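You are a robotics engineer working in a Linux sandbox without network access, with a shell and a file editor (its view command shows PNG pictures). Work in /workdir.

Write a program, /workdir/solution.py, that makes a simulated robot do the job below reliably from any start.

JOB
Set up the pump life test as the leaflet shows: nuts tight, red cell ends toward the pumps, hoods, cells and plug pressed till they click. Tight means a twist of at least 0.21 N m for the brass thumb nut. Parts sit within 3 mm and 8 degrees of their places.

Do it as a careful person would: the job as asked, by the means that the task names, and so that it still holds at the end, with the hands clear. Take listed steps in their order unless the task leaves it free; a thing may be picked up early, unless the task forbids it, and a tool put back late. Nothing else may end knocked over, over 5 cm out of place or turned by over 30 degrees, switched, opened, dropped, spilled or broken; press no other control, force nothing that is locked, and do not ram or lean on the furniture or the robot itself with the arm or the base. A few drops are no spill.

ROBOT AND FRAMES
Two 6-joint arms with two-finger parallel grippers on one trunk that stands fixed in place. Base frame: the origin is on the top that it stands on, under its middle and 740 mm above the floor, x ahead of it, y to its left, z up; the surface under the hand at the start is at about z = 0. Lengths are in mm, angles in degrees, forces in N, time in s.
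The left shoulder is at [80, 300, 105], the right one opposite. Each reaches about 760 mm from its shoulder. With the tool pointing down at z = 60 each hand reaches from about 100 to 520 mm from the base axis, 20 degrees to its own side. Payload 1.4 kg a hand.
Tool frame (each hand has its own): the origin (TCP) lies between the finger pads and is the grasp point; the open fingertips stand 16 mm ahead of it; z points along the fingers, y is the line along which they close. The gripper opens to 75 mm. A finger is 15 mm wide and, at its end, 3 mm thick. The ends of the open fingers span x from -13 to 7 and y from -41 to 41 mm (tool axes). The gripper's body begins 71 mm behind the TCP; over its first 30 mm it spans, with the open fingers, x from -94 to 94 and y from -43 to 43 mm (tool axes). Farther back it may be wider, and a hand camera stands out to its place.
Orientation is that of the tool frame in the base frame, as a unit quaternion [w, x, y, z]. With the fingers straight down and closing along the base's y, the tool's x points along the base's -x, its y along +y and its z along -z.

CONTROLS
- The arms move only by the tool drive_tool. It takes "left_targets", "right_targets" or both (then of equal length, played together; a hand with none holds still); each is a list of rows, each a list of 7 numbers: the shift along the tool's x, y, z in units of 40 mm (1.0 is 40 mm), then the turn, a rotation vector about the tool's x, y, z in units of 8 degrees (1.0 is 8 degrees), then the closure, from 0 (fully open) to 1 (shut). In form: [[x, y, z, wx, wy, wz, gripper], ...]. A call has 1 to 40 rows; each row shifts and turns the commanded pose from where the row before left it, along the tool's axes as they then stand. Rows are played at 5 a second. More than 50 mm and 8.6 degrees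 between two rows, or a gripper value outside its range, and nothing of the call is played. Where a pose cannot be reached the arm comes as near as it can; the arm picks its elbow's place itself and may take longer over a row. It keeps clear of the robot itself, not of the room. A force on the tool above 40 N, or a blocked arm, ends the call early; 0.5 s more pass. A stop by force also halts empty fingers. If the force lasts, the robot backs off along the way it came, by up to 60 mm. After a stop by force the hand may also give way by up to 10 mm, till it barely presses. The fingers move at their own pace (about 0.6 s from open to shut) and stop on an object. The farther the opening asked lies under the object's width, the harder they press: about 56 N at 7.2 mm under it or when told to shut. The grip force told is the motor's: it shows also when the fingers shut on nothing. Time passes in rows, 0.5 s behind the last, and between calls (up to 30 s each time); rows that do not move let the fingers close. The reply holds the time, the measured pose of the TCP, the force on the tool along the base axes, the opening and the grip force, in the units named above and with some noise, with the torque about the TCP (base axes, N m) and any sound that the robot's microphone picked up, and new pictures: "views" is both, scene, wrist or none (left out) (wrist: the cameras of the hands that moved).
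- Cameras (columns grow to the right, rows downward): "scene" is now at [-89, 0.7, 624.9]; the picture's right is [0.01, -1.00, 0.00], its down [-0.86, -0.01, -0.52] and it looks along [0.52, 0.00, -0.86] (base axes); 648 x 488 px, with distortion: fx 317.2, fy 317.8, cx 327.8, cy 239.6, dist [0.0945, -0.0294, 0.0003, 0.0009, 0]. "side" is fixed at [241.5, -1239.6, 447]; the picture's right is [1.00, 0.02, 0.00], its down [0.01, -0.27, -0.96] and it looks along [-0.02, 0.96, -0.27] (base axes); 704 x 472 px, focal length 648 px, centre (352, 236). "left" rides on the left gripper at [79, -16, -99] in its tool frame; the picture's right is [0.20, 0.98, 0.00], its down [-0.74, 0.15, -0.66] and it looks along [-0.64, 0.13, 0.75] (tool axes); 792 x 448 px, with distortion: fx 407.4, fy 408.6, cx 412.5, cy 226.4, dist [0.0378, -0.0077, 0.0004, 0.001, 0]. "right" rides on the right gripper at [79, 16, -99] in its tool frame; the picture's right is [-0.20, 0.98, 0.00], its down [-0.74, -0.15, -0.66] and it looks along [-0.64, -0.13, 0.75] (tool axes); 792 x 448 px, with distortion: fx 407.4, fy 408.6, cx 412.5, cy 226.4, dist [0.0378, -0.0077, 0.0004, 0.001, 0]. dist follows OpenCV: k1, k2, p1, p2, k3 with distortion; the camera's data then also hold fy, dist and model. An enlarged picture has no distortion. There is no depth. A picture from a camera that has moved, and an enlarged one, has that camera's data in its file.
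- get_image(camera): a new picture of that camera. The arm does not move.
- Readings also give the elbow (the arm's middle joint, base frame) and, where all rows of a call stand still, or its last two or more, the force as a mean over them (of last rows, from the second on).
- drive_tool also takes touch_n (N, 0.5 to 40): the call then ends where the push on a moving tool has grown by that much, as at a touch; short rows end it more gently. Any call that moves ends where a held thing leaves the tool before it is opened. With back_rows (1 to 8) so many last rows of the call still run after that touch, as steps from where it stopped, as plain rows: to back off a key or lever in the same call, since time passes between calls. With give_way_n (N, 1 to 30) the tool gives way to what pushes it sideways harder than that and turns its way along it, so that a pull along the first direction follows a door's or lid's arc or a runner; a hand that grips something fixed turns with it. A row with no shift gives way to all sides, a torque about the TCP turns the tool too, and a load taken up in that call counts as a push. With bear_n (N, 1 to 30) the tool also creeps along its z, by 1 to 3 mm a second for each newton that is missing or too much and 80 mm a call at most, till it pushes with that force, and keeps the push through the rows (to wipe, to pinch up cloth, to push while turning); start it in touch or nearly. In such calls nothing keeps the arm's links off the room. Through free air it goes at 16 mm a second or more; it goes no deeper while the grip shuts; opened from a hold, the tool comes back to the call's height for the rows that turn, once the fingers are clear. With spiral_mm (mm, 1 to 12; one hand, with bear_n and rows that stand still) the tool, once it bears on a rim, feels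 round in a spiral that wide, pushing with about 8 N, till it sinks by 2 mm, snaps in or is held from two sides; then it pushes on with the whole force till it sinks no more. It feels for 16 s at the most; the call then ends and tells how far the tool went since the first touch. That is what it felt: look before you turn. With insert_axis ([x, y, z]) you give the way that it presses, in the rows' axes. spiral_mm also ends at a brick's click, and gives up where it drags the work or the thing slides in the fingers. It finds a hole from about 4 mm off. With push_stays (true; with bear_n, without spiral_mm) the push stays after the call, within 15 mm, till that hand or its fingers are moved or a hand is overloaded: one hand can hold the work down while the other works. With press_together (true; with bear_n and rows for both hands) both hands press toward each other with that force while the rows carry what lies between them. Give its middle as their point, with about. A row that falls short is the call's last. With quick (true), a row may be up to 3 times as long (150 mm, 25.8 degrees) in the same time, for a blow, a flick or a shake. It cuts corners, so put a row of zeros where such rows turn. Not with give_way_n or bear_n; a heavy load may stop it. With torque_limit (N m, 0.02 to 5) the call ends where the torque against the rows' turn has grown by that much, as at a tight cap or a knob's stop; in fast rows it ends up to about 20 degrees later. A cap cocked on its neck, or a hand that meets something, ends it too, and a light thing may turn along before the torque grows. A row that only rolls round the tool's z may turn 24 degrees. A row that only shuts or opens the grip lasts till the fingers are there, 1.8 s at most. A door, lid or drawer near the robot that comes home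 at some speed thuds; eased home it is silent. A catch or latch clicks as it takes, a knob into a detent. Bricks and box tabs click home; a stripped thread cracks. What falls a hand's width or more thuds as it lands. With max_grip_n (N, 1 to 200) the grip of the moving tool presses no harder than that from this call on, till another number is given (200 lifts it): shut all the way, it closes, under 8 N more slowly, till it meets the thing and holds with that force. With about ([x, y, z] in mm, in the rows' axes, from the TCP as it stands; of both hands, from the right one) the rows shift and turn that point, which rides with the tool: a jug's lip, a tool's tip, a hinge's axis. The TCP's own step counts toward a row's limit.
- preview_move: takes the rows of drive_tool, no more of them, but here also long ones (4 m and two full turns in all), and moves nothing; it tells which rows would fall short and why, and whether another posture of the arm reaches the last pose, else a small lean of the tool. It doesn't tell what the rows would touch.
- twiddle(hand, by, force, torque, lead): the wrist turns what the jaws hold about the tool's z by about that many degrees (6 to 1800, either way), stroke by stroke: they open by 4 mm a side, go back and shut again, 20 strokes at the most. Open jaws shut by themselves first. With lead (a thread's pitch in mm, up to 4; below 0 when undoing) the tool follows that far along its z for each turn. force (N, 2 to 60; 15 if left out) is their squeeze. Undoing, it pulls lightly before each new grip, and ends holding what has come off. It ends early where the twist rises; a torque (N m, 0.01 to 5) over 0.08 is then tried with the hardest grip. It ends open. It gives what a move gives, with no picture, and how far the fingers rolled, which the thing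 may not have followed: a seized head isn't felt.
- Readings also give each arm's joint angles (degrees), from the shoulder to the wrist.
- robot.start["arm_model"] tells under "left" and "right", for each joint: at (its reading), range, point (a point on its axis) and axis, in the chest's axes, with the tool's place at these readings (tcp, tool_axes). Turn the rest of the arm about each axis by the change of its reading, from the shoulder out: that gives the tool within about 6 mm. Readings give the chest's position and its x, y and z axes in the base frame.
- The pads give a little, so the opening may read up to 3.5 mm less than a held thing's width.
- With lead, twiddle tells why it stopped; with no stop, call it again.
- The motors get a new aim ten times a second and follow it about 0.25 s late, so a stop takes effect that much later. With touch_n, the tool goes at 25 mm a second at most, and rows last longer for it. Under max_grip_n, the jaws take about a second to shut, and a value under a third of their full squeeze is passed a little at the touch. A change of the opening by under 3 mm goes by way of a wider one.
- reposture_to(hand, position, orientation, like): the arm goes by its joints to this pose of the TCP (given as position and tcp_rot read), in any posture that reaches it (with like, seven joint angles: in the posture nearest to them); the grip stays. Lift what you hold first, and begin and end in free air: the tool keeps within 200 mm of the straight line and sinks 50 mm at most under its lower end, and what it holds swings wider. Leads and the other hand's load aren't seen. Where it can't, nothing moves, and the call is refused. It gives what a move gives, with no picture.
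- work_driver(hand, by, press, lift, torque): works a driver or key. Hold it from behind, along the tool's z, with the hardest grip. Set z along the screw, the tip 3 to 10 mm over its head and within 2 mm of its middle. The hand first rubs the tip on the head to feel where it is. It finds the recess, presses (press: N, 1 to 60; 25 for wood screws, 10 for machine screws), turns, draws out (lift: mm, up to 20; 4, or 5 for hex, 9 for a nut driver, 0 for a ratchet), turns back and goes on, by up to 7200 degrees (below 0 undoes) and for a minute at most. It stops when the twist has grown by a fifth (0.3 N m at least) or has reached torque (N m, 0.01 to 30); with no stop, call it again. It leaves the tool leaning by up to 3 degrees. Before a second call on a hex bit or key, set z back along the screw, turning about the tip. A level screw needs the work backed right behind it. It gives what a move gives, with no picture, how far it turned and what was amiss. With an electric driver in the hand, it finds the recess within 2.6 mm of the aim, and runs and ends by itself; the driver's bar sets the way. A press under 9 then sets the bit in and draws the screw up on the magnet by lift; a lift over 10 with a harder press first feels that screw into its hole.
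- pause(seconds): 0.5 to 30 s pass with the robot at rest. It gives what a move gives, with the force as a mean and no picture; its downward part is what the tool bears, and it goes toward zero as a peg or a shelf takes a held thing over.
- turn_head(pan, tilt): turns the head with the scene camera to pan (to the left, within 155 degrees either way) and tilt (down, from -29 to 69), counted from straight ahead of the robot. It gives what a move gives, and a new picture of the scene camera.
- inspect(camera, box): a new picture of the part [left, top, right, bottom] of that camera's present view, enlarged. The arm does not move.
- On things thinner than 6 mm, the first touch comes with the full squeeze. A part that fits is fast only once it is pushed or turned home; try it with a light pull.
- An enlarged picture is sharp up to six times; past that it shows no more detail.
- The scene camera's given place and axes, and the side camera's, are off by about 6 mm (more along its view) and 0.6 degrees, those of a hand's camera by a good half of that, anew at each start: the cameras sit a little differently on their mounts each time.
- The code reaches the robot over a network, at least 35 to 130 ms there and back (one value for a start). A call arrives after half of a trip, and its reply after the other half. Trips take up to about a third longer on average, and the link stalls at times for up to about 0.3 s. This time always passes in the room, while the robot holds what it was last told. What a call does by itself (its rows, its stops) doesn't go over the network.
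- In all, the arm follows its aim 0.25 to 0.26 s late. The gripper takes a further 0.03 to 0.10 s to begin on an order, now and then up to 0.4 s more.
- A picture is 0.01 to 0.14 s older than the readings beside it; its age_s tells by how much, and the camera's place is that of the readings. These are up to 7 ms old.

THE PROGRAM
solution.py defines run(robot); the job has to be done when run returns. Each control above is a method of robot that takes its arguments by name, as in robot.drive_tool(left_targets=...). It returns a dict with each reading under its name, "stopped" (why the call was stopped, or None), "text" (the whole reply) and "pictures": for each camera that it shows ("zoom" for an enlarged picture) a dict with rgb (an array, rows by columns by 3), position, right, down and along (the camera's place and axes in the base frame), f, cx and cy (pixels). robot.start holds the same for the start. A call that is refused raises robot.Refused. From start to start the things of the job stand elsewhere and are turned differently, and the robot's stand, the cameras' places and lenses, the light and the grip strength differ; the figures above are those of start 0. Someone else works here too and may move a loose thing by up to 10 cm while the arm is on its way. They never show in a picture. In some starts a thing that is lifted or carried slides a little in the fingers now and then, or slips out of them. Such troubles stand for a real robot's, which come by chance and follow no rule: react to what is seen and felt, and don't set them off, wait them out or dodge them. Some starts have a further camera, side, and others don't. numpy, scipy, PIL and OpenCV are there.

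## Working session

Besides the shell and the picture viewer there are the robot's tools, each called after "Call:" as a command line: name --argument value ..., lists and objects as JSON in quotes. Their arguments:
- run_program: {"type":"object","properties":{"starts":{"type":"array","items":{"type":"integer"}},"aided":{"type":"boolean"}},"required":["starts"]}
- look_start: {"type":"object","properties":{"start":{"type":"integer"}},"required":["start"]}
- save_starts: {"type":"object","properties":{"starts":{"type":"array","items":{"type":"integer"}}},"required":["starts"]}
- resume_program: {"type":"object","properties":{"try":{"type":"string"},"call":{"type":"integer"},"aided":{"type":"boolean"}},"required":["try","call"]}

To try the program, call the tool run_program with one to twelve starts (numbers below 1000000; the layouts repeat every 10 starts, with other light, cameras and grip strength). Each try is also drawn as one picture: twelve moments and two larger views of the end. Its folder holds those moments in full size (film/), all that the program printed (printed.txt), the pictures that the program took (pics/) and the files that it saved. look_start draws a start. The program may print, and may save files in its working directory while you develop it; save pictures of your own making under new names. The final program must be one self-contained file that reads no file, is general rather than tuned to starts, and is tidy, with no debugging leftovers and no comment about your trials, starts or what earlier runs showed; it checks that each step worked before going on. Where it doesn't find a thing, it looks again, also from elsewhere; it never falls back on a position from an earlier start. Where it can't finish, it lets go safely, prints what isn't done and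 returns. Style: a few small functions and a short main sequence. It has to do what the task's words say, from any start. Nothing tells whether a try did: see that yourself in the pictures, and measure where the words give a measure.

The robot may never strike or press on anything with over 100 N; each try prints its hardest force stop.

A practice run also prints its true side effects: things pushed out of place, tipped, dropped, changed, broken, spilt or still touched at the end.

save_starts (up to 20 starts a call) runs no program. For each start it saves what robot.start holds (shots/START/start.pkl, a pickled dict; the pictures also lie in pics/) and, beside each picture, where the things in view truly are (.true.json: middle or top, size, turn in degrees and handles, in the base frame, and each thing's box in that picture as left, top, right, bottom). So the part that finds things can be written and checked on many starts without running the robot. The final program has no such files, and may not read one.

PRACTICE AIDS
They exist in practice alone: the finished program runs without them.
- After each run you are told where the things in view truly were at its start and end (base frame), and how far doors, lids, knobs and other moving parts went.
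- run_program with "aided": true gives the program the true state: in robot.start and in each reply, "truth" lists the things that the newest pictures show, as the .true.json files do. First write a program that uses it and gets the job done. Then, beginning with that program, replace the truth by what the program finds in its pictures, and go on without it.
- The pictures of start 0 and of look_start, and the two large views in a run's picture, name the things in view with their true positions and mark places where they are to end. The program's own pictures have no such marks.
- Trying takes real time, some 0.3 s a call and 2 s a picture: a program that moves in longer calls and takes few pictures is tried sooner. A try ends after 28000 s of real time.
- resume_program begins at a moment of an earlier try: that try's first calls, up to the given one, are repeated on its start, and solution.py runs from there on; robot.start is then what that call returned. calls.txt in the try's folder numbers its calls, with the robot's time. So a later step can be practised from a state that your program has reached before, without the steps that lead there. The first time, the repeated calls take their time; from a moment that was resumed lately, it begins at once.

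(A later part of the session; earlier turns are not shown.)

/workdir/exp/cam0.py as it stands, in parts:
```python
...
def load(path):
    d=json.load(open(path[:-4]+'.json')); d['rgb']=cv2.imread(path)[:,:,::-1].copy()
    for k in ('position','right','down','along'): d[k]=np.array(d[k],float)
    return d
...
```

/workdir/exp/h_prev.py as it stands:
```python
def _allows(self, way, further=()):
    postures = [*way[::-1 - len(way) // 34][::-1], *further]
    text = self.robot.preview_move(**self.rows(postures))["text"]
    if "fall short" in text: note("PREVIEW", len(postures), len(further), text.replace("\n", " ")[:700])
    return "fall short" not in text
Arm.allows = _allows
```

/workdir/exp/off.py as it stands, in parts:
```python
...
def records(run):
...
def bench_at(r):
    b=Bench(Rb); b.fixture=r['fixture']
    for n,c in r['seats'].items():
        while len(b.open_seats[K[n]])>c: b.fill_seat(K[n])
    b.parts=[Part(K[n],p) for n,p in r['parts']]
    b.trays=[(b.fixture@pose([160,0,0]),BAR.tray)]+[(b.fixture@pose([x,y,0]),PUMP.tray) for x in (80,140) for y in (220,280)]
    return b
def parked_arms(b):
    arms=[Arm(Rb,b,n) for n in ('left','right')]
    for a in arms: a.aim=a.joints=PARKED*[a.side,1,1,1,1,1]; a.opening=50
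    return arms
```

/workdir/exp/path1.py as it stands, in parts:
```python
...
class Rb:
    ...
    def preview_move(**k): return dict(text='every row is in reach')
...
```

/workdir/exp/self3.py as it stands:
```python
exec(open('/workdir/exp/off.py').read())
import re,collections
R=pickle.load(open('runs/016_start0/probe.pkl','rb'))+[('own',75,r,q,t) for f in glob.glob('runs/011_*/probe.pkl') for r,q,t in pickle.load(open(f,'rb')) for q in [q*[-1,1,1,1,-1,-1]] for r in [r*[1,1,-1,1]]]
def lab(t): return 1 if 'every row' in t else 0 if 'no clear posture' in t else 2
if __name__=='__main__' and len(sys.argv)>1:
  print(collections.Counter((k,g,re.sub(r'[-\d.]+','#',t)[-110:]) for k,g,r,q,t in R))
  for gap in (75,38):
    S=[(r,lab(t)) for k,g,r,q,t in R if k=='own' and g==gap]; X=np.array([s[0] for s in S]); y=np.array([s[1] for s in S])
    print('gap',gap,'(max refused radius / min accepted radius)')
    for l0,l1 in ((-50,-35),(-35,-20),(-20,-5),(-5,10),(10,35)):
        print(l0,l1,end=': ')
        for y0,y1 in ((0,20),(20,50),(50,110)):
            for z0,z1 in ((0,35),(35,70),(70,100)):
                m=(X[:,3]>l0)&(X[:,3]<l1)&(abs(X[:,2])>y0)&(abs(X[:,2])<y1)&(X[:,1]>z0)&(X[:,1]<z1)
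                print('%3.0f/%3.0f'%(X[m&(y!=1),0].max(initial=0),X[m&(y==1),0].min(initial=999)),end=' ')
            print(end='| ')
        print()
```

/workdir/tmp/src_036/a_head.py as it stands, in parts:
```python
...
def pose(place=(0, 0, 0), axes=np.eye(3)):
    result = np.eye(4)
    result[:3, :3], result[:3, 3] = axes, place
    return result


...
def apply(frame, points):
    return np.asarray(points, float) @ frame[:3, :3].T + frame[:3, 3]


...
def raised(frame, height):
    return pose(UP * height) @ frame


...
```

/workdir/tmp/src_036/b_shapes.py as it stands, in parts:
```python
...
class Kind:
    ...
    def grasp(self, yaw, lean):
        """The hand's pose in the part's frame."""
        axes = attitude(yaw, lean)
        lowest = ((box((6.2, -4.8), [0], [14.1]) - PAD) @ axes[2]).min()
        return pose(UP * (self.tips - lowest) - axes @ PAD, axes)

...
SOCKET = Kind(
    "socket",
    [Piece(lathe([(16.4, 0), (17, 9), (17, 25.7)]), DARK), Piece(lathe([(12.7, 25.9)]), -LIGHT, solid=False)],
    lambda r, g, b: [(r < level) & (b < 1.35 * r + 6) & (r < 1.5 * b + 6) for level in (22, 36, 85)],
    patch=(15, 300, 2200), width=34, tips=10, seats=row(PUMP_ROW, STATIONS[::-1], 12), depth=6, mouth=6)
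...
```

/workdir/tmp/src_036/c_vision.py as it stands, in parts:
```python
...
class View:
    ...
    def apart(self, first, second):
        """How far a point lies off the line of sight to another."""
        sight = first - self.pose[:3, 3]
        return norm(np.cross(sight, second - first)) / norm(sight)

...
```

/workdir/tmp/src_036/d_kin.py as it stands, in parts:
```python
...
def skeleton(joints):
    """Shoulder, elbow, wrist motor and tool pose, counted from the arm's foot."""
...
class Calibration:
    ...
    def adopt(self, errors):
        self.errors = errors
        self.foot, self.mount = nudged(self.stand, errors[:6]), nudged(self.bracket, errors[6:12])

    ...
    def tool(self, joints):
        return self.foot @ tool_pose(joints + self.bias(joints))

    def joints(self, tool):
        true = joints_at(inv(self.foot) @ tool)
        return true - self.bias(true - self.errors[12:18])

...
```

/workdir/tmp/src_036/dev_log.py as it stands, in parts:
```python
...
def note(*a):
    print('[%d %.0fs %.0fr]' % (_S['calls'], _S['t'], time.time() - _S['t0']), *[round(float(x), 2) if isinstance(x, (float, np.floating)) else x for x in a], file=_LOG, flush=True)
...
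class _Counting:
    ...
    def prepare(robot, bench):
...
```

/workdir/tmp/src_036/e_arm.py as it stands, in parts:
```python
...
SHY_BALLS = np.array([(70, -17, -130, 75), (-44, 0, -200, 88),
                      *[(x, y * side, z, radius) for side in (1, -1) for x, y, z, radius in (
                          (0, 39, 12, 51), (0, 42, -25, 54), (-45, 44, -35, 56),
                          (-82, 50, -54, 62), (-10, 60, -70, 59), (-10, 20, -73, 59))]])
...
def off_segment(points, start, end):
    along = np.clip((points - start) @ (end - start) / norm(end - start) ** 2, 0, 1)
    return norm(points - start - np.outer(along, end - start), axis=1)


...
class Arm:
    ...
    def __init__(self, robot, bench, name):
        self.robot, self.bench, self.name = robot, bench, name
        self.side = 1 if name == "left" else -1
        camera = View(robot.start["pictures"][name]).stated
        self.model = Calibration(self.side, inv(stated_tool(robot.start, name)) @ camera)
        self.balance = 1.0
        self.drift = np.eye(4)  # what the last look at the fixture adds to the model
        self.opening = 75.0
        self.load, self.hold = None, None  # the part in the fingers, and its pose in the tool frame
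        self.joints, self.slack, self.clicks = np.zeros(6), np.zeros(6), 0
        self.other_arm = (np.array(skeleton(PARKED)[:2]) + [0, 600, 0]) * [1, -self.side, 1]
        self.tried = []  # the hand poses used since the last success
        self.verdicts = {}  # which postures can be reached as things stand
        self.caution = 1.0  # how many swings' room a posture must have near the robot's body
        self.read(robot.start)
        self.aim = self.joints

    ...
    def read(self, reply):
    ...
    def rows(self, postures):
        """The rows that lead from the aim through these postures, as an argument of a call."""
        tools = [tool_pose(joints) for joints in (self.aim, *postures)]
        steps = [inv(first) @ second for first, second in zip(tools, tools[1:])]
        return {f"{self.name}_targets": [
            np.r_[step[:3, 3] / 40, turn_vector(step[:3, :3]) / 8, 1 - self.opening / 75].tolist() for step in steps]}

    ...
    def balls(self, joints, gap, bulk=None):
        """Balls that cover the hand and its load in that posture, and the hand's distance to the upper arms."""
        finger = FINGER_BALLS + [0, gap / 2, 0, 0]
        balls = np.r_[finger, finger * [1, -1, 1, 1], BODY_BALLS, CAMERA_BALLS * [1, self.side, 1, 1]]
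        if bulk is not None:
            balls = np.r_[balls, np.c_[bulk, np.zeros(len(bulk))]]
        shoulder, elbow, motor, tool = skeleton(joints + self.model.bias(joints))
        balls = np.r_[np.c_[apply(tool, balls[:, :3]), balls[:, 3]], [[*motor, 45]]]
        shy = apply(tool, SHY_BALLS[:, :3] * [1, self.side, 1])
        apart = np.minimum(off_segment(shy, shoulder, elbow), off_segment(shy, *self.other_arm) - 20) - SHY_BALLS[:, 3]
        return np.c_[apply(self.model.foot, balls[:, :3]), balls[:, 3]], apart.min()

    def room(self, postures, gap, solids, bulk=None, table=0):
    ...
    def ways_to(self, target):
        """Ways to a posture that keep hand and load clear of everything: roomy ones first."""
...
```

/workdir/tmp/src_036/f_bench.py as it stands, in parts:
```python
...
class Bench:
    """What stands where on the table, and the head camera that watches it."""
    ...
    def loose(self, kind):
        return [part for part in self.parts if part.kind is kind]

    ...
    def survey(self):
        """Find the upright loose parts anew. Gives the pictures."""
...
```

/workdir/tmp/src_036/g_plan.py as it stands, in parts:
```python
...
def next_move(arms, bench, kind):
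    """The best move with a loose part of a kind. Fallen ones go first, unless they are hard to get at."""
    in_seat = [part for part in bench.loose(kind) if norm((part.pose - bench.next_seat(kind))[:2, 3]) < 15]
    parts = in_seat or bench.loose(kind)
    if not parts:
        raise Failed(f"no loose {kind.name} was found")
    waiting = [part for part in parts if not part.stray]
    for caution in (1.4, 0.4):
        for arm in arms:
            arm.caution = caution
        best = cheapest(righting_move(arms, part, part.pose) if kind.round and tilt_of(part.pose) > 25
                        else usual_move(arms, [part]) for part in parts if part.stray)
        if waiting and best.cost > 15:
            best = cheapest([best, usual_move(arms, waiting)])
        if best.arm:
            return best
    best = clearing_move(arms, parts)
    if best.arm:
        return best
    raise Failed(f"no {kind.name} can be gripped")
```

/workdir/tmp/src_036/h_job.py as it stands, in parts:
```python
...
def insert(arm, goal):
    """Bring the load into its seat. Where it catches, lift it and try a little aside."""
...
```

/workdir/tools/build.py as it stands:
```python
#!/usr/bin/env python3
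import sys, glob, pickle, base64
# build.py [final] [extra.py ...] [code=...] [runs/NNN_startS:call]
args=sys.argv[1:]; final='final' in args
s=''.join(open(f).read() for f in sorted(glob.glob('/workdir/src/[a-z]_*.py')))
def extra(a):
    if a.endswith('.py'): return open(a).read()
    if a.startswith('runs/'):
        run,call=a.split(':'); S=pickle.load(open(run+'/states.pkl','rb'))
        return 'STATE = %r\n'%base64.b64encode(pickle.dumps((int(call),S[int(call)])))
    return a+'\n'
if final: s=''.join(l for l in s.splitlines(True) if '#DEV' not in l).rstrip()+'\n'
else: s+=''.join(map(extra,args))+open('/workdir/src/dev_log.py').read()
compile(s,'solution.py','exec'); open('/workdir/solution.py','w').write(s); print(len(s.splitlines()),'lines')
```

```bash
cd /workdir && cut -c1-260 runs/038_start274/log.txt; ls runs/038_start274/pics | tail -5
```

```text
[203 366s 446r]    REPLY {'2.53 times; it has an f, cx and cy of its own': ''} F [ 1.2 -0.1  0.2] M [-0.01  0.01 -0.01] gap 50.2
[203 366s 446r]    REPLY {'2.53 times; it has an f, cx and cy of its own': ''} F [-0.5  0.1  0.1] M [ 0.   -0.02 -0.01] gap 50.0
[206 366s 451r] parts [('bar', 416, 52), ('socket', 124, 284), ('hood', 178, -143), ('hood', 87, -118), ('hood', 141, -218), ('hood', 101, -38), ('pump', 335, 271), ('pump', 395, 332), ('pump', 395, 272), ('pump', 334, 331), ('plug', 232, -191), ('nut', 137, -
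[206 366s 451r] socket [123.57 284.27   0.  ] [ 95.   -19.98  14.87  -7.97  -0.03  -0.27] [-94.88 -19.74  14.42  -7.69   0.05  -0.11]
[208 373s 459r] left [123.57 284.27   0.  ] [5, 15, 25, 35, 45, 55, 65]
[215 373s 460r]  -22 |R -6 S-25 no|R -4 S-20 no|R  0 S-15 OK|R  4 S-11 OK|R  2 S -8 no|R  1 S-17 no|R -5 S-25 no
[222 373s 462r]  -32 |R-20 S-17 no|R-23 S-14 OK|R-11 S-12 OK|R  4 S -9 OK|R  2 S -7 OK|R  1 S -5 no|R -0 S-13 no
[229 373s 463r]  -40 |R-29 S-10 no|R-34 S -9 OK|R-20 S -7 OK|R  4 S -6 OK|R  2 S -6 OK|R  1 S -6 OK|R  0 S -6 no
[236 373s 465r]  -45 |R-30 S -6 OK|R-44 S -5 OK|R-20 S -4 OK|R -5 S -4 OK|R -5 S -4 OK|R -5 S -5 OK|R -5 S -6 no
[243 373s 466r]  -50 |R-30 S -2 OK|R-47 S -1 OK|R-24 S -1 OK|R-14 S -1 OK|R-14 S -2 OK|R-14 S -3 OK|R-14 S -5 no
[246 389s 478r] right [123.57 284.27   0.  ] [75, 85, 95, 105, 115, 125]
[250 389s 479r]   32 |R-12 S-38 no|R-10 S-47 no|R -7 S-55 no|R -5 S-57 no|R -3 S-54 --|R -4 S-45 --
[256 389s 480r]   40 |R-11 S-44 no|R -7 S-49 no|R -4 S-50 no|R -1 S-47 no|R -1 S-41 no|R -0 S-33 no
[262 389s 482r]   46 |R -9 S-46 no|R -5 S-47 no|R -2 S-44 no|R -1 S-38 no|R  0 S-31 no|R  1 S-22 OK
[268 389s 484r]   52 |R -8 S-46 no|R -2 S-42 no|R -1 S-36 no|R  2 S-28 no|R -9 S-20 OK|R -9 S-11 OK
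[268 389s 484r] right [112, 300, 0] [75, 85, 95, 105, 115, 125]
[268 389s 484r]   32 |R-25 S-45 --|R-20 S-49 --|R-19 S-59 --|R-19 S-69 --|R-18 S-71 --|R-12 S-53 --
[274 389s 485r]   40 |R-23 S-50 no|R-20 S-58 no|R-20 S-65 no|R-17 S-66 no|R-15 S-60 no|R-13 S-52 no
[280 389s 487r]   46 |R-21 S-57 no|R-21 S-62 no|R-18 S-62 no|R-16 S-58 no|R-13 S-50 no|R -9 S-42 no
[286 389s 488r]   52 |R-23 S-61 no|R-21 S-61 no|R-16 S-55 no|R-13 S-48 no|R-11 S-40 no|R -9 S-31 no
[286 389s 488r] right [120, 340, 0] [75, 85, 95, 105, 115, 125]
[286 389s 488r]   32 |R-25 S-49 --|R-24 S-40 --|R-20 S-49 --|R-19 S-63 --|R-16 S-70 --|R-18 S-55 --
[286 389s 489r]   40 |R-21 S-62 --|R-21 S-55 --|R-21 S-44 --|R-14 S-45 --|R-12 S-59 --|R-12 S-60 --
[290 389s 490r]   46 |R-25 S-56 no|R-25 S-48 no|R-21 S-41 no|R-12 S-47 no|R-10 S-52 --|R -5 S-54 --
[296 389s 491r]   52 |R-30 S-49 no|R-29 S-42 no|R-19 S-48 no|R-14 S-51 no|R -9 S-50 no|R -8 S-46 no
[296 389s 491r] right [110, 250, 0] [75, 85, 95, 105, 115, 125]
[302 389s 493r]   32 |R -3 S-49 no|R -3 S-50 no|R -3 S-46 no|R  1 S-38 no|R  2 S-28 no|R  2 S-18 no
[308 389s 495r]   40 |R -2 S-43 no|R  1 S-39 no|R  2 S-32 no|R  2 S-24 no|R  2 S-15 no|R  2 S -5 no
[314 389s 496r]   46 |R  2 S-36 no|R  2 S-30 no|R  2 S-22 no|R  2 S-13 no|R  2 S -4 no|R -9 S  4 no
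[320 389s 498r]   52 |R  2 S-27 no|R  2 S-20 no|R  2 S-11 no|R  2 S -3 no|R  1 S  6 no|R-10 S 14 no
[321 389s 499r] END
421_zoom.png
422_zoom.json
422_zoom.png
538_scene.json
538_scene.png
```

```bash
cd /workdir && cat > exp/foot3.py <<'EOF'
exec(open('/workdir/exp/self3.py').read())
def S(q):
    sh,el,m,t=skeleton(q); d=off_segment(apply(t,SHY_BALLS[:,:3]),sh,el)-SHY_BALLS[:,3]; return d.min(),d.argmin()
for gap in (75,38):
    X=[(S(q),lab(t)) for k,g,r,q,t in R if k=='own' and g==gap and 'its end' not in t and 'another' not in t]
    for lo in range(-20,30,4):
        print(gap,lo,collections.Counter((int(s[1]),l) for s,l in X if lo<=s[0]<lo+4).most_common(8))
r=[r for r in records('runs/037_start274') if r['call']==205][0]; b=bench_at(r); arms=parked_arms(b)
St=pickle.load(open('runs/037_start274/states.pkl','rb')); s=St[min(St)]
for a,d in zip(arms,s['arms']): a.model.bracket=d['bracket']; a.model.adopt(d['errors'])
a=arms[0]
for z,back in ((0,0),(24,0),(0,30)):
  print(z,back)
  for lean in (-22,-32,-40,-45,-50):
    print(lean,*['%3.0f(%2d)'%S(a.model.joints(pose([123.6,284.3,z])@SOCKET.grasp(yaw,lean)@pose([0,0,-back]))) for yaw in range(5,70,10)])
EOF
python3 exp/foot3.py
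```

```text
75 -20 [((0, 0), 5), ((6, 0), 3), ((12, 0), 2), ((7, 0), 1)]
75 -16 [((0, 0), 5), ((12, 0), 3), ((6, 0), 1)]
75 -12 [((6, 0), 10), ((0, 0), 9), ((12, 0), 8), ((3, 0), 1), ((0, 1), 1), ((9, 0), 1), ((7, 0), 1), ((11, 0), 1)]
75 -8 [((0, 0), 25), ((6, 0), 17), ((3, 0), 10), ((12, 0), 8), ((4, 0), 3), ((0, 1), 3), ((12, 1), 3), ((9, 0), 2)]
75 -4 [((6, 0), 10), ((0, 1), 9), ((0, 0), 9), ((12, 0), 6), ((12, 1), 5), ((6, 1), 4), ((2, 0), 3), ((3, 0), 3)]
75 0 [((0, 1), 19), ((6, 1), 14), ((6, 0), 8), ((0, 0), 7), ((12, 1), 6), ((3, 1), 5), ((12, 0), 5), ((2, 0), 3)]
75 4 [((0, 1), 23), ((12, 1), 13), ((6, 1), 12), ((3, 1), 5), ((6, 0), 2), ((0, 0), 2), ((9, 1), 2), ((3, 0), 1)]
75 8 [((0, 1), 26), ((6, 1), 11), ((12, 1), 7), ((3, 1), 5), ((0, 0), 3), ((3, 0), 1), ((9, 1), 1), ((6, 0), 1)]
75 12 [((0, 1), 25), ((6, 1), 12), ((12, 1), 6), ((3, 1), 3), ((9, 1), 1), ((2, 1), 1), ((0, 0), 1), ((6, 0), 1)]
75 16 [((0, 1), 24), ((12, 1), 3), ((3, 1), 3), ((6, 1), 3), ((0, 0), 1), ((10, 1), 1), ((12, 0), 1), ((9, 1), 1)]
75 20 [((0, 1), 15), ((6, 1), 7), ((12, 1), 3), ((11, 1), 2), ((2, 1), 1), ((0, 0), 1), ((6, 0), 1)]
75 24 [((0, 1), 19), ((6, 1), 6), ((3, 1), 1), ((0, 0), 1), ((12, 1), 1)]
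75 28 [((0, 1), 13), ((6, 1), 7), ((3, 1), 3), ((9, 1), 1), ((2, 1), 1), ((5, 1), 1), ((12, 1), 1), ((11, 1), 1)]
38 -20 []
38 -16 []
38 -12 [((0, 0), 9), ((12, 0), 3), ((12, 1), 2), ((9, 1), 2), ((3, 0), 1), ((9, 0), 1), ((6, 1), 1), ((3, 1), 1)]
38 -8 [((0, 0), 18), ((6, 1), 10), ((12, 1), 6), ((12, 0), 6), ((6, 0), 4), ((0, 1), 4), ((9, 1), 2), ((3, 1), 1)]
38 -4 [((0, 1), 15), ((6, 1), 14), ((0, 0), 13), ((12, 1), 4), ((6, 0), 3), ((2, 0), 2), ((3, 1), 2), ((9, 1), 1)]
38 0 [((0, 1), 26), ((0, 0), 9), ((6, 1), 7), ((12, 1), 5), ((6, 0), 3), ((3, 1), 3)]
38 4 [((0, 1), 21), ((6, 1), 8), ((3, 1), 5), ((12, 1), 4), ((9, 1), 4), ((0, 0), 2), ((2, 1), 2), ((6, 0), 1)]
38 8 [((0, 1), 23), ((6, 1), 9), ((3, 1), 5), ((12, 1), 3), ((2, 1), 2), ((12, 0), 1), ((10, 1), 1), ((9, 1), 1)]
38 12 [((0, 1), 22), ((6, 1), 11), ((12, 1), 6), ((3, 1), 4), ((9, 1), 1), ((4, 1), 1), ((2, 1), 1), ((0, 0), 1)]
38 16 [((0, 1), 19), ((3, 1), 13), ((6, 1), 4), ((12, 1), 3)]
38 20 [((0, 1), 13), ((6, 1), 4), ((3, 1), 3), ((12, 1), 1), ((6, 0), 1), ((9, 1), 1)]
38 24 [((0, 1), 7), ((6, 1), 5), ((3, 1), 3), ((2, 1), 1), ((12, 1), 1)]
38 28 [((0, 1), 9), ((6, 1), 5), ((3, 1), 3), ((0, 0), 1)]
0 0
-22 -22( 0) -17( 0) -13( 0)  -8( 0)  -4( 0) -10( 6) -19( 6)
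-32 -14( 0) -11( 0)  -9( 0)  -6( 0)  -5( 0)  -3( 0)  -5( 6)
-40  -7( 0)  -5( 0)  -4( 0)  -3( 0)  -3( 0)  -3( 0)  -4( 0)
-45  -3( 0)  -2( 0)  -1( 0)  -1( 0)  -1( 0)  -2( 0)  -4( 0)
-50   2( 0)   2( 0)   2( 0)   2( 0)   1( 0)  -1( 0)  -3( 0)
24 0
-22 -15( 0) -11( 0)  -6( 0)  -3( 3)  -8( 3) -15( 6) -25( 6)
-32 -10( 0)  -7( 0)  -4( 0)  -2( 0)  -2( 3)  -7( 3) -14( 6)
-40  -5( 0)  -3( 0)  -2( 0)  -0( 0)   0( 0)  -2( 3)  -6( 3)
-45  -2( 0)  -1( 0)   0( 0)   1( 0)   1( 0)   0( 0)  -3( 3)
-50   1( 0)   2( 0)   2( 0)   2( 0)   1( 0)   0( 0)  -2( 0)
0 30
-22  -9( 0)  -5( 0)  -2( 0)   2( 0)  -2( 3)  -8( 3) -14( 3)
-32  -1( 0)   1( 0)   3( 0)   4( 0)   5( 0)   2( 3)  -4( 3)
-40   6( 0)   7( 0)   7( 0)   8( 0)   7( 0)   6( 0)   4( 3)
-45  10( 0)  10( 0)  11( 0)  10( 0)   9( 0)   8( 0)   5( 0)
-50  14( 0)  14( 0)  14( 0)  13( 0)  11( 0)   9( 0)   6( 0)
```

```bash
cd /workdir && python3 - <<'EOF'
import sys; sys.path.insert(0,'tools'); from ed import sub
sub('e_arm.py',
'''        return np.c_[apply(self.model.foot, balls[:, :3]), balls[:, 3]], apart.min()
''','''        return np.c_[apply(self.model.foot, balls[:, :3]), balls[:, 3]], apart.min() + self.daring
''',
'''        self.caution = 1.0  # how many swings' room a posture must have near the robot's body
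''','''        self.caution = 1.0  # how many swings' room a posture must have near the robot's body
        self.daring = 0  # how much nearer to its body than usual the robot may be asked to go
''')
sub('g_plan.py',
'''    for caution in (1.4, 0.4):
        for arm in arms:
            arm.caution = caution
''','''    for margins in ((1.4, 0), (1.0, 10), (0.4, 16), (0, 24)):
        for arm in arms:
            arm.caution, arm.daring = margins
''')
EOF
cat > exp/h_only.py <<'EOF'
_fit_all = fit_all
def fit_all(kind, arms, bench):
    if kind.name in ONLY and bench.open_seats[kind]: _fit_all(kind, arms, bench)
EOF
python3 tools/build.py exp/h_prev.py exp/h_only.py "ONLY=['socket']" runs/037_start274:203
```

```text
1856 lines
```

Call:
resume_program --try "runs/036_start274" --call 381

```text
start 274: the program ran to its end; ended at 604 s after 550 calls; force stops 0; side effects: none; picture: runs/039_start274/film.png
truly, at the start (base frame, mm): clamp bar middle [420.0, 45.0, 20.0], turned -90.0 degrees; contact socket middle [200.0, 329.0, 13.0], turned -85.0 degrees; green-banded pump middle [340.0, 325.0, 55.0], turned -90.0 degrees; contact socket middle [115.0, 199.0, 13.0], turned -104.0 degrees; green-banded pump middle [400.0, 325.0, 55.0], turned -20.0 degrees; contact socket middle [198.0, 267.0, 13.0], turned -125.0 degrees; green-banded pump middle [340.0, 265.0, 55.0], turned 50.0 degrees; contact socket middle [273.0, 301.0, 13.0], turned -91.0 degrees; green-banded pump middle [400.0, 265.0, 55.0], turned 120.0 degrees; blue battery cell middle [400.0, -148.0, 13.0], turned -90.0 degrees; mist hood middle [104.0, -43.0, 25.0], turned -104.0 degrees; blue battery cell middle [400.0, -194.0, 13.0], turned 90.0 degrees; mist hood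 middle [90.0, -123.0, 25.0], turned -95.0 degrees; blue battery cell middle [400.0, -240.0, 13.0], turned 90.0 degrees; mist hood middle [181.0, -149.0, 25.0], turned -62.0 degrees; blue battery cell middle [399.0, -286.0, 13.0], turned -91.0 degrees
truly, at the end (base frame, mm): clamp bar middle [420.0, 45.0, 20.0], turned -90.0 degrees; contact socket middle [129.0, 280.0, 13.0], turned -90.0 degrees; green-banded pump middle [340.0, 325.0, 55.0], turned -90.0 degrees; contact socket middle [300.0, 71.0, 25.0], turned -133.0 degrees; green-banded pump middle [400.0, 325.0, 55.0], turned -20.0 degrees; contact socket middle [299.0, 20.0, 25.0], turned 148.0 degrees; green-banded pump middle [340.0, 265.0, 55.0], turned 50.0 degrees; contact socket middle [300.0, -29.0, 25.0], turned 150.0 degrees; green-banded pump middle [400.0, 265.0, 55.0], turned 120.0 degrees; blue battery cell middle [400.0, -148.0, 13.0], turned -90.0 degrees; mist hood middle [104.0, -43.0, 25.0], turned -104.0 degrees; blue battery cell middle [400.0, -194.0, 13.0], turned 90.0 degrees; mist hood middle [90.0, -123.0, 25.0], turned -95.0 degrees; blue battery cell middle [400.0, -240.0, 13.0], turned 90.0 degrees; mist hood middle [181.0, -149.0, 25.0], turned -62.0 degrees; blue battery cell middle [399.0, -286.0, 13.0], turned -91.0 degrees
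Trying again, as no socket can be gripped.
Trying again, as no socket can be gripped.
Trying again, as no socket can be gripped.
Trying again, as no socket can be gripped.
Trying again, as no socket can be gripped.
Trying again, as no socket can be gripped.
Trying again, as no socket can be gripped.
Stopped, as no socket can be gripped. Not fitted: 1 socket, 4 pump, 1 bar, 2 nut, 4 hood, 4 cell, 1 plug.
```

```bash
cd /workdir && head -130 runs/039_start274/log.txt | sed 's/the arm would meet the robot.s body/BODY/; s/hand would fall short//; s/no clear posture reaches the last pose from here/NOCLEAR/; s/it does with the tool turned.*//' | cut -c1-170
```

```text
[203 366s 1r]    REPLY {'2.53 times; it has an f, cx and cy of its own': ''} F [ 1.2 -0.1  0.2] M [-0.01  0.01 -0.01] gap 50.2
[203 366s 1r]    REPLY {'2.53 times; it has an f, cx and cy of its own': ''} F [-0.5  0.1  0.1] M [ 0.   -0.02 -0.01] gap 50.0
[206 366s 6r] parts [('bar', 416, 52), ('socket', 124, 284), ('hood', 178, -143), ('hood', 87, -118), ('hood', 141, -218), ('hood', 101, -38), ('pump', 335, 271), ('pump'
[207 366s 9r] may left [221.28 267.85  25.4 ] [-18.04 -33.31  53.99 -38.49  13.87  45.63] True True
[208 366s 9r] may left [222.25 269.26  25.08] [-10.33 -25.52  49.9  -37.97   2.8   24.53] True True
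[209 366s 10r] may right [221.72 264.33  24.79] [ 75.65  47.23 -30.62 -57.24 -10.17  -9.18] True True
[210 366s 12r] may left [118.89  49.15  25.4 ] [-78.39 -11.59  41.27 -55.47  -1.69   3.14] True True
[211 366s 13r] may left [119.26  47.75  25.08] [-77.96  -2.04  31.84 -45.52  -2.44   2.74] True True
[212 366s 13r] may left [ 193.55 -264.57   25.24] [-77.37  55.87 -49.52 -42.64  -1.58   2.14] True True
[213 366s 14r] may right [ 191.28 -267.85   25.4 ] [ 19.47 -39.6   57.08 -32.31 -17.17 -43.78] True True
[214 366s 15r] may left [116.28 152.15  25.4 ] [-77.2  -33.91  53.86 -38.76  13.07  44.94] True True
[215 366s 15r] may left [117.99 152.01  25.08] [-69.58 -25.97  49.71 -38.09   1.97  23.92] True True
[216 366s 16r] may right [120.  145.7  25.4] [ 81.51  28.7   -5.98 -46.18   3.24  11.13] True True
[217 366s 17r] may left [133.89 -85.85  25.4 ] [-80.22  17.54  10.18 -53.67  -1.     4.84] True True
[218 366s 18r] may left [134.26 -87.25  25.08] [-79.79  26.65  -3.76 -38.81  -2.06   4.53] True True
[219 366s 18r] may right [132.85 -93.72  25.4 ] [ 70.59 -21.81  48.97 -49.96  -3.95  -6.58] True True
[220 366s 19r] may left [220.85 268.89  25.4 ] [-15.94 -35.93  55.36 -41.3    8.81  28.81] True True
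[221 366s 20r] may left [222.25 269.26  25.08] [-10.33 -25.52  49.9  -37.97   2.8   24.53] True True
[222 366s 21r] may right [221.72 264.33  24.79] [ 75.65  47.23 -30.62 -57.24 -10.17  -9.18] True True
[223 366s 23r] PREVIEW 18 6 left : row 12 (row 12: BODY; short by 4.0 mm and 0.0 degrees; another posture of the arm reaches the last pose)
[223 366s 23r] may left [127.25 287.68  23.89] [ 26.74   3.76  50.06 -17.15 -12.3   12.23] True False
[224 366s 24r] may left [118.89  49.15  25.4 ] [-78.39 -11.59  41.27 -55.47  -1.69   3.14] True True
[225 366s 25r] may left [119.26  47.75  25.08] [-77.96  -2.04  31.84 -45.52  -2.44   2.74] True True
[226 366s 26r] may left [ 193.55 -264.57   25.24] [-77.37  55.87 -49.52 -42.64  -1.58   2.14] True True
[227 366s 27r] may right [ 191.28 -267.85   25.4 ] [ 19.47 -39.6   57.08 -32.31 -17.17 -43.78] True True
[228 366s 28r] may left [116.96 153.04  25.4 ] [-75.06 -36.46  55.22 -41.53   7.92  28.18] True True
[229 366s 28r] may left [117.99 152.01  25.08] [-69.58 -25.97  49.71 -38.09   1.97  23.92] True True
[230 366s 29r] may right [118.89 145.85  25.4 ] [ 82.41  28.67  -5.97 -46.2   -2.75  -3.63] True True
[231 366s 30r] may left [133.89 -85.85  25.4 ] [-80.22  17.54  10.18 -53.67  -1.     4.84] True True
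[232 366s 30r] may left [134.26 -87.25  25.08] [-79.79  26.65  -3.76 -38.81  -2.06   4.53] True True
[233 366s 31r] may right [132.85 -93.72  25.4 ] [ 70.59 -21.81  48.97 -49.96  -3.95  -6.58] True True
[234 366s 34r] PREVIEW 21 6 left : row 14, 15, 17 (row 14: BODY; short by 7.0 mm and 0.0 degrees; another posture of the arm reaches the last pose)
[234 366s 34r] may left [126.02 286.54  24.7 ] [ 24.09 -10.42  52.97 -18.12 -10.67  16.38] True False
[235 366s 34r] may left [220.85 268.89  25.4 ] [-15.94 -35.93  55.36 -41.3    8.81  28.81] True True
[236 366s 34r] may left [222.25 269.26  25.08] [-10.33 -25.52  49.9  -37.97   2.8   24.53] True True
[237 366s 35r] may right [221.72 264.33  24.79] [ 75.65  47.23 -30.62 -57.24 -10.17  -9.18] True True
[238 366s 36r] PREVIEW 18 6 left : row 12 (row 12: BODY; short by 15.0 mm and 0.0 degrees; another posture of the arm reaches the last pose)
[238 366s 36r] may left [126.75 287.22  24.3 ] [ 25.8   -2.1   51.31 -17.64 -11.69  13.83] True False
[239 366s 36r] PREVIEW 18 6 left : row 12 (row 12: BODY; short by 4.0 mm and 0.0 degrees; another posture of the arm reaches the last pose)
[239 366s 36r] may left [127.25 287.68  23.89] [ 26.74   3.76  50.06 -17.15 -12.3   12.23] True False
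[240 366s 38r] may left [118.89  49.15  25.4 ] [-78.39 -11.59  41.27 -55.47  -1.69   3.14] True True
[241 366s 39r] may left [119.26  47.75  25.08] [-77.96  -2.04  31.84 -45.52  -2.44   2.74] True True
[242 366s 40r] may left [ 193.55 -264.57   25.24] [-77.37  55.87 -49.52 -42.64  -1.58   2.14] True True
[243 366s 40r] PREVIEW 19 6 right : row 16, 18 (row 16: BODY; short by 6.0 mm and 1.0 degrees; NOCLEAR; 
[243 366s 40r] may right [ 190.85 -268.89   25.4 ] [ 17.05 -42.45  58.32 -34.92 -12.1  -26.62] True False
[244 366s 41r] may right [ 191.28 -267.85   25.4 ] [ 19.47 -39.6   57.08 -32.31 -17.17 -43.78] True True
[245 366s 42r] may left [116.96 153.04  25.4 ] [-75.06 -36.46  55.22 -41.53   7.92  28.18] True True
[246 366s 42r] may left [117.99 152.01  25.08] [-69.58 -25.97  49.71 -38.09   1.97  23.92] True True
[247 366s 43r] may right [118.89 145.85  25.4 ] [ 82.41  28.67  -5.97 -46.2   -2.75  -3.63] True True
[248 366s 44r] may left [133.89 -85.85  25.4 ] [-80.22  17.54  10.18 -53.67  -1.     4.84] True True
[249 366s 45r] may left [134.26 -87.25  25.08] [-79.79  26.65  -3.76 -38.81  -2.06   4.53] True True
[250 366s 45r] may right [132.85 -93.72  25.4 ] [ 70.59 -21.81  48.97 -49.96  -3.95  -6.58] True True
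[251 366s 46r] PREVIEW 18 6 left : row 11, 12 (row 11: BODY; short by 6.0 mm and 1.0 degrees; NOCLEAR; 
[251 366s 46r] may left [124.77 284.91  24.86] [  9.9  -23.55  54.47 -18.95  -6.71  16.95] True False
[252 366s 49r] PREVIEW 18 6 left : row 11, 12, 15, 17 (row 11: BODY; short by 21.0 mm and 0.0 degrees; NOCLEAR; 
[252 366s 49r] may left [124.56 285.2   24.86] [ 19.16 -26.03  55.73 -18.27  -7.96  22.58] True False
[253 366s 49r] PREVIEW 17 6 left : row 10, 11 (row 10: BODY; short by 7.0 mm and 1.0 degrees; another posture of the arm reaches the last pose)
[253 366s 49r] may left [126.02 286.54  24.7 ] [ 24.09 -10.42  52.97 -18.12 -10.67  16.38] True False
[254 366s 51r] PREVIEW 19 6 left : row 12, 13, 16, 18 (row 12: BODY; short by 24.0 mm and 0.0 degrees; NOCLEAR; 
[254 366s 51r] may left [125.35 287.1   24.7 ] [ 35.15 -13.54  55.13 -17.84 -12.28  20.04] True False
[255 366s 52r] may left [220.85 268.89  25.4 ] [-15.94 -35.93  55.36 -41.3    8.81  28.81] True True
[256 366s 52r] may left [222.15 270.    25.08] [-10.81 -25.7   50.05 -38.88  -0.1   10.27] True True
[257 366s 53r] may right [221.72 264.33  24.79] [ 75.65  47.23 -30.62 -57.24 -10.17  -9.18] True True
[258 366s 54r] PREVIEW 18 6 left : row 12 (row 12: BODY; short by 15.0 mm and 0.0 degrees; another posture of the arm reaches the last pose)
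[258 366s 54r] may left [126.75 287.22  24.3 ] [ 25.8   -2.1   51.31 -17.64 -11.69  13.83] True False
[259 366s 54r] PREVIEW 17 6 left : row 10, 11 (row 10: BODY; short by 19.0 mm and 3.0 degrees; NOCLEAR; 
[259 366s 54r] may left [125.88 287.94  24.3 ] [ 37.35  -5.03  53.76 -17.82 -13.46  16.86] True False
[260 366s 54r] PREVIEW 18 6 left : row 12 (row 12: BODY; short by 4.0 mm and 0.0 degrees; another posture of the arm reaches the last pose)
[260 366s 54r] may left [127.25 287.68  23.89] [ 26.74   3.76  50.06 -17.15 -12.3   12.23] True False
[261 366s 55r] PREVIEW 17 6 left : row 10, 11 (row 10: BODY; short by 14.0 mm and 3.0 degrees; NOCLEAR; 
[261 366s 55r] may left [126.24 288.52  23.89] [ 38.56   1.02  52.69 -17.65 -14.16  14.88] True False
[262 366s 56r] may left [118.89  49.15  25.4 ] [-78.39 -11.59  41.27 -55.47  -1.69   3.14] True True
[263 366s 57r] may left [119.26  47.75  25.08] [-77.96  -2.04  31.84 -45.52  -2.44   2.74] True True
[264 366s 58r] may left [ 193.55 -264.57   25.24] [-77.37  55.87 -49.52 -42.64  -1.58   2.14] True True
[265 366s 59r] PREVIEW 19 6 right : row 16, 18 (row 16: BODY; short by 11.0 mm and 0.0 degrees; NOCLEAR; 
[265 366s 59r] may right [ 190.85 -268.89   25.4 ] [ 17.05 -42.45  58.32 -34.92 -12.1  -26.62] True False
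[266 366s 59r] may right [ 191.28 -267.85   25.4 ] [ 19.47 -39.6   57.08 -32.31 -17.17 -43.78] True True
[267 366s 60r] may left [116.96 153.04  25.4 ] [-75.06 -36.46  55.22 -41.53   7.92  28.18] True True
[268 366s 60r] may left [118.58 152.47  25.08] [-70.06 -26.15  49.86 -38.98  -0.94   9.68] True True
[269 366s 61r] may right [118.89 145.85  25.4 ] [ 82.41  28.67  -5.97 -46.2   -2.75  -3.63] True True
[270 366s 62r] may left [133.89 -85.85  25.4 ] [-80.22  17.54  10.18 -53.67  -1.     4.84] True True
[271 366s 63r] may left [134.26 -87.25  25.08] [-79.79  26.65  -3.76 -38.81  -2.06   4.53] True True
[272 366s 63r] may right [132.85 -93.72  25.4 ] [ 70.59 -21.81  48.97 -49.96  -3.95  -6.58] True True
[272 366s 64r] FAILED no socket can be gripped ['fit_all', 'next_move']
[275 366s 69r] parts [('bar', 416, 52), ('socket', 124, 284), ('hood', 178, -143), ('hood', 87, -118), ('hood', 141, -218), ('hood', 101, -38), ('pump', 335, 271), ('pump
[276 366s 73r] may left [221.28 267.85  25.4 ] [-18.04 -33.31  53.99 -38.49  13.87  45.63] True True
[277 366s 73r] may left [222.25 269.26  25.08] [-10.33 -25.52  49.9  -37.97   2.8   24.53] True True
[278 366s 74r] may right [221.72 264.33  24.79] [ 75.65  47.23 -30.62 -57.24 -10.17  -9.18] True True
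[279 366s 75r] may left [118.89  49.15  25.4 ] [-78.39 -11.59  41.27 -55.47  -1.69   3.14] True True
[280 366s 76r] may left [119.26  47.75  25.08] [-77.96  -2.04  31.84 -45.52  -2.44   2.74] True True
[281 366s 77r] may left [ 193.55 -264.57   25.24] [-77.37  55.87 -49.52 -42.64  -1.58   2.14] True True
[282 366s 78r] may right [ 191.28 -267.85   25.4 ] [ 19.47 -39.6   57.08 -32.31 -17.17 -43.78] True True
[283 366s 78r] may left [116.28 152.15  25.4 ] [-77.2  -33.91  53.86 -38.76  13.07  44.94] True True
[284 366s 79r] may left [117.99 152.01  25.08] [-69.58 -25.97  49.71 -38.09   1.97  23.92] True True
[285 366s 79r] may right [120.  145.7  25.4] [ 81.51  28.7   -5.98 -46.18   3.24  11.13] True True
[286 366s 81r] may left [133.89 -85.85  25.4 ] [-80.22  17.54  10.18 -53.67  -1.     4.84] True True
[287 366s 81r] may left [134.26 -87.25  25.08] [-79.79  26.65  -3.76 -38.81  -2.06   4.53] True True
[288 366s 82r] may right [132.85 -93.72  25.4 ] [ 70.59 -21.81  48.97 -49.96  -3.95  -6.58] True True
[289 366s 83r] may left [220.85 268.89  25.4 ] [-15.94 -35.93  55.36 -41.3    8.81  28.81] True True
[290 366s 84r] may left [222.25 269.26  25.08] [-10.33 -25.52  49.9  -37.97   2.8   24.53] True True
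[291 366s 85r] may right [221.72 264.33  24.79] [ 75.65  47.23 -30.62 -57.24 -10.17  -9.18] True True
[292 366s 87r] PREVIEW 18 6 left : row 12 (row 12: BODY; short by 4.0 mm and 0.0 degrees; another posture of the arm reaches the last pose)
[292 366s 87r] may left [127.23 287.69  23.89] [ 27.02   3.7   50.12 -17.16 -12.35  12.3 ] True False
[293 366s 89r] may left [118.89  49.15  25.4 ] [-78.39 -11.59  41.27 -55.47  -1.69   3.14] True True
[294 366s 89r] may left [119.26  47.75  25.08] [-77.96  -2.04  31.84 -45.52  -2.44   2.74] True True
[295 366s 90r] may left [ 193.55 -264.57   25.24] [-77.37  55.87 -49.52 -42.64  -1.58   2.14] True True
[296 366s 91r] may right [ 191.28 -267.85   25.4 ] [ 19.47 -39.6   57.08 -32.31 -17.17 -43.78] True True
[297 366s 92r] may left [116.96 153.04  25.4 ] [-75.06 -36.46  55.22 -41.53   7.92  28.18] True True
[298 366s 92r] may left [117.99 152.01  25.08] [-69.58 -25.97  49.71 -38.09   1.97  23.92] True True
[299 366s 93r] may right [118.89 145.85  25.4 ] [ 82.41  28.67  -5.97 -46.2   -2.75  -3.63] True True
[300 366s 94r] may left [133.89 -85.85  25.4 ] [-80.22  17.54  10.18 -53.67  -1.     4.84] True True
[301 366s 95r] may left [134.26 -87.25  25.08] [-79.79  26.65  -3.76 -38.81  -2.06   4.53] True True
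[302 366s 95r] may right [132.85 -93.72  25.4 ] [ 70.59 -21.81  48.97 -49.96  -3.95  -6.58] True True
[303 366s 97r] may left [220.85 268.89  25.4 ] [-15.94 -35.93  55.36 -41.3    8.81  28.81] True True
[304 366s 97r] may left [222.25 269.26  25.08] [-10.33 -25.52  49.9  -37.97   2.8   24.53] True True
[305 366s 98r] may right [221.72 264.33  24.79] [ 75.65  47.23 -30.62 -57.24 -10.17  -9.18] True True
[306 366s 99r] PREVIEW 18 6 left : row 12 (row 12: BODY; short by 16.0 mm and 0.0 degrees; another posture of the arm reaches the last pose)
[306 366s 99r] may left [126.73 287.23  24.3 ] [ 26.07  -2.17  51.36 -17.65 -11.74  13.91] True False
[307 366s 99r] PREVIEW 18 6 left : row 12 (row 12: BODY; short by 4.0 mm and 0.0 degrees; another posture of the arm reaches the last pose)
[307 366s 99r] may left [127.23 287.69  23.89] [ 27.02   3.7   50.12 -17.16 -12.35  12.3 ] True False
[308 366s 101r] may left [118.89  49.15  25.4 ] [-78.39 -11.59  41.27 -55.47  -1.69   3.14] True True
[309 366s 101r] may left [119.26  47.75  25.08] [-77.96  -2.04  31.84 -45.52  -2.44   2.74] True True
[310 366s 103r] may left [ 193.55 -264.57   25.24] [-77.37  55.87 -49.52 -42.64  -1.58   2.14] True True
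[311 366s 103r] PREVIEW 19 6 right : row 16, 18 (row 16: BODY; short by 6.0 mm and 1.0 degrees; NOCLEAR; 
[311 366s 103r] may right [ 190.85 -268.89   25.4 ] [ 17.05 -42.45  58.32 -34.92 -12.1  -26.62] True False
[312 366s 103r] may right [ 191.28 -267.85   25.4 ] [ 19.47 -39.6   57.08 -32.31 -17.17 -43.78] True True
[313 366s 104r] may left [116.96 153.04  25.4 ] [-75.06 -36.46  55.22 -41.53   7.92  28.18] True True
[314 366s 105r] may left [117.99 152.01  25.08] [-69.58 -25.97  49.71 -38.09   1.97  23.92] True True
[315 366s 105r] may right [118.89 145.85  25.4 ] [ 82.41  28.67  -5.97 -46.2   -2.75  -3.63] True True
[316 366s 107r] may left [133.89 -85.85  25.4 ] [-80.22  17.54  10.18 -53.67  -1.     4.84] True True
```

```bash
cd /workdir && cat > exp/h_probe.py <<'EOF'
import re
def run(robot):
    bench = Bench(robot); L, R = arms = prepare(robot, bench)
    bench.survey(); p = bench.loose(SOCKET)[0]; L.daring = 16
    def pv(ps):
        t = robot.preview_move(**L.rows(ps))['text']
        return 'OK' if 'every row' in t else '%d:' % len(ps) + re.sub(r'left hand would fall short: row |the arm would meet the robot.s |; it does with.*| of the arm reaches the last pose| posture reaches the last pose from here', '', t.replace('\n', ' '))
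    for lean, yaw in ((-40, 35), (-40, 45), (-35, 35), (-28, 35), (-22, 35)):
        hand = pose(p.pose[:3, 3]) @ SOCKET.grasp(yaw, lean)
        for name, over in (('up', raised(hand, 24)), ('back', hand @ pose([0, 0, -24 / np.cos(np.radians(lean))]))):
            q, low = L.model.joints(over), L.model.joints(hand)
            way = next(L.ways_to(q), None)
            note(lean, yaw, name, q, way and np.array([L.model.tool(w)[:3, 3] for w in way[-4:]]).round().tolist())
            if way is None: continue
            note('   plain', pv([*way, low]))
            note('   fine ', pv([*way[:-2], *np.linspace(way[-2], way[-1], 5), *np.linspace(q, low, 5)]))
            note('   twice', pv([*way, q, q, low, low]))
            note('   long ', pv([*way[:-3], q, low]))
EOF
python3 tools/build.py exp/h_probe.py runs/037_start274:203
```

```text
1864 lines
```

Call:
resume_program --try "runs/036_start274" --call 381

```text
start 274: the program ran to its end; ended at 377 s after 43 calls; force stops 0; side effects: none; picture: runs/040_start274/film.png
truly, at the start (base frame, mm): clamp bar middle [420.0, 45.0, 20.0], turned -90.0 degrees; contact socket middle [200.0, 329.0, 13.0], turned -85.0 degrees; green-banded pump middle [340.0, 325.0, 55.0], turned -90.0 degrees; contact socket middle [115.0, 199.0, 13.0], turned -104.0 degrees; green-banded pump middle [400.0, 325.0, 55.0], turned -20.0 degrees; contact socket middle [198.0, 267.0, 13.0], turned -125.0 degrees; green-banded pump middle [340.0, 265.0, 55.0], turned 50.0 degrees; contact socket middle [273.0, 301.0, 13.0], turned -91.0 degrees; green-banded pump middle [400.0, 265.0, 55.0], turned 120.0 degrees; blue battery cell middle [400.0, -148.0, 13.0], turned -90.0 degrees; mist hood middle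 [104.0, -43.0, 25.0], turned -104.0 degrees; blue battery cell middle [400.0, -194.0, 13.0], turned 90.0 degrees; mist hood middle [90.0, -123.0, 25.0], turned -95.0 degrees; blue battery cell middle [400.0, -240.0, 13.0], turned 90.0 degrees; mist hood middle [181.0, -149.0, 25.0], turned -62.0 degrees; blue battery cell middle [399.0, -286.0, 13.0], turned -91.0 degrees
truly, at the end (base frame, mm): clamp bar middle [420.0, 45.0, 20.0], turned -90.0 degrees; contact socket middle [129.0, 280.0, 13.0], turned -90.0 degrees; green-banded pump middle [340.0, 325.0, 55.0], turned -90.0 degrees; contact socket middle [300.0, 71.0, 25.0], turned -133.0 degrees; green-banded pump middle [400.0, 325.0, 55.0], turned -20.0 degrees; contact socket middle [299.0, 20.0, 25.0], turned 148.0 degrees; green-banded pump middle [340.0, 265.0, 55.0], turned 50.0 degrees; contact socket middle [300.0, -29.0, 25.0], turned 150.0 degrees; green-banded pump middle [400.0, 265.0, 55.0], turned 120.0 degrees; blue battery cell middle [400.0, -148.0, 13.0], turned -90.0 degrees; mist hood middle [104.0, -43.0, 25.0], turned -104.0 degrees; blue battery cell middle [400.0, -194.0, 13.0], turned 90.0 degrees; mist hood middle [90.0, -123.0, 25.0], turned -95.0 degrees; blue battery cell middle [400.0, -240.0, 13.0], turned 90.0 degrees; mist hood middle [181.0, -149.0, 25.0], turned -62.0 degrees; blue battery cell middle [399.0, -286.0, 13.0], turned -91.0 degrees
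```

```bash
cd /workdir && tail -n +4 runs/040_start274/log.txt | cut -c16-220
```

```text
40 35 up [ 20.82   4.9   48.83 -16.76 -11.21  10.71] [[153.0, 320.0, 76.0], [144.0, 301.0, 71.0], [133.0, 286.0, 64.0], [128.0, 287.0, 48.0]]
   plain 14:13 (row 13: body; short by 5.0 mm and 0.0 degrees; another posture)
   fine  21:16 (row 16: body; short by 4.0 mm and 0.0 degrees; another posture)
   twice 17:13 (row 13: body; short by 5.0 mm and 0.0 degrees; another posture)
   long  12:11 (row 11: body; short by 4.0 mm and 1.0 degrees; another posture)
-40 35 back [ 22.22   8.85  44.31 -16.06 -10.3    9.64] [[159.0, 333.0, 77.0], [153.0, 314.0, 72.0], [144.0, 299.0, 65.0], [144.0, 299.0, 48.0]]
   plain OK
   fine  OK
   twice OK
   long  OK
-40 45 up [ 28.47   3.33  50.39 -17.14 -12.6   12.65] [[163.0, 322.0, 77.0], [155.0, 299.0, 71.0], [139.0, 286.0, 60.0], [127.0, 288.0, 48.0]]
   plain 13:12 (row 12: body; short by 9.0 mm and 0.0 degrees; another posture)
   fine  20:14, 15 (row 14: body; short by 3.0 mm and 0.0 degrees; another posture)
   twice 16:12 (row 12: body; short by 9.0 mm and 0.0 degrees; another posture)
   long  11:10 (row 10: body; short by 6.0 mm and 1.0 degrees; another posture)
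-40 45 back [ 30.14   7.33  45.97 -16.52 -11.52  11.35] [[159.0, 341.0, 78.0], [155.0, 320.0, 72.0], [146.0, 302.0, 64.0], [141.0, 302.0, 48.0]]
   plain OK
   fine  OK
   twice OK
   long  OK
-35 35 up [ 20.01  -0.89  50.15 -17.4  -10.66  12.12] [[154.0, 324.0, 80.0], [145.0, 302.0, 73.0], [132.0, 286.0, 65.0], [127.0, 287.0, 48.0]]
   plain 13:11 (row 11: body; short by 8.0 mm and 2.0 degrees; another posture)
   fine  20:11 (row 11: body; short by 8.0 mm and 2.0 degrees; another posture)
   twice 16:11 (row 11: body; short by 8.0 mm and 2.0 degrees; another posture)
   long  OK
-35 35 back [ 21.32   2.67  46.59 -17.26  -9.9   11.04] [[158.0, 335.0, 80.0], [151.0, 314.0, 73.0], [141.0, 296.0, 66.0], [141.0, 296.0, 48.0]]
   plain OK
   fine  OK
   twice OK
   long  OK
-28 35 up [ 18.55  -9.11  51.94 -18.07  -9.74  14.33] [[164.0, 317.0, 81.0], [155.0, 295.0, 73.0], [138.0, 284.0, 61.0], [126.0, 286.0, 49.0]]
   plain 13:12 (row 12: body; short by 14.0 mm and 0.0 degrees; another posture)
   fine  20:13, 14, 15 (row 13: body; short by 4.0 mm and 0.0 degrees; another posture)
   twice 16:12 (row 12: body; short by 14.0 mm and 0.0 degrees; another posture)
   long  11:10 (row 10: body; short by 13.0 mm and 3.0 degrees; another posture)
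-28 35 back [ 19.75  -6.15  49.5  -18.47  -9.18  13.26] [[160.0, 330.0, 83.0], [153.0, 309.0, 75.0], [142.0, 293.0, 65.0], [137.0, 294.0, 49.0]]
   plain OK
   fine  OK
   twice OK
   long  OK
-22 35 up [ 16.91 -16.26  53.4  -18.43  -8.77  16.55] [[185.0, 275.0, 109.0], [162.0, 278.0, 86.0], [138.0, 283.0, 61.0], [126.0, 286.0, 49.0]]
   plain 14:12, 13 (row 12: body; short by 6.0 mm and 0.0 degrees; no clear
   fine  21:12, 13, 14, 15, 16 (row 12: body; short by 6.0 mm and 0.0 degrees; no clear
   twice 17:12, 13 (row 12: body; short by 6.0 mm and 0.0 degrees; no clear
   long  12:11, 12 (row 11: body; short by 24.0 mm and 0.0 degrees; no clear
-22 35 back [ 18.01 -13.86  51.75 -19.08  -8.36  15.52] [[168.0, 323.0, 83.0], [161.0, 302.0, 74.0], [145.0, 290.0, 61.0], [133.0, 291.0, 49.0]]
   plain 13:13 (row 13: body; short by 24.0 mm and 0.0 degrees; no clear
   fine  20:17, 18, 19 (row 17: body; short by 4.0 mm and 0.0 degrees; no clear
   twice 16:15 (row 15: body; short by 25.0 mm and 0.0 degrees; no clear
   long  11:11 (row 11: body; short by 22.0 mm and 0.0 degrees; no clear
END
```

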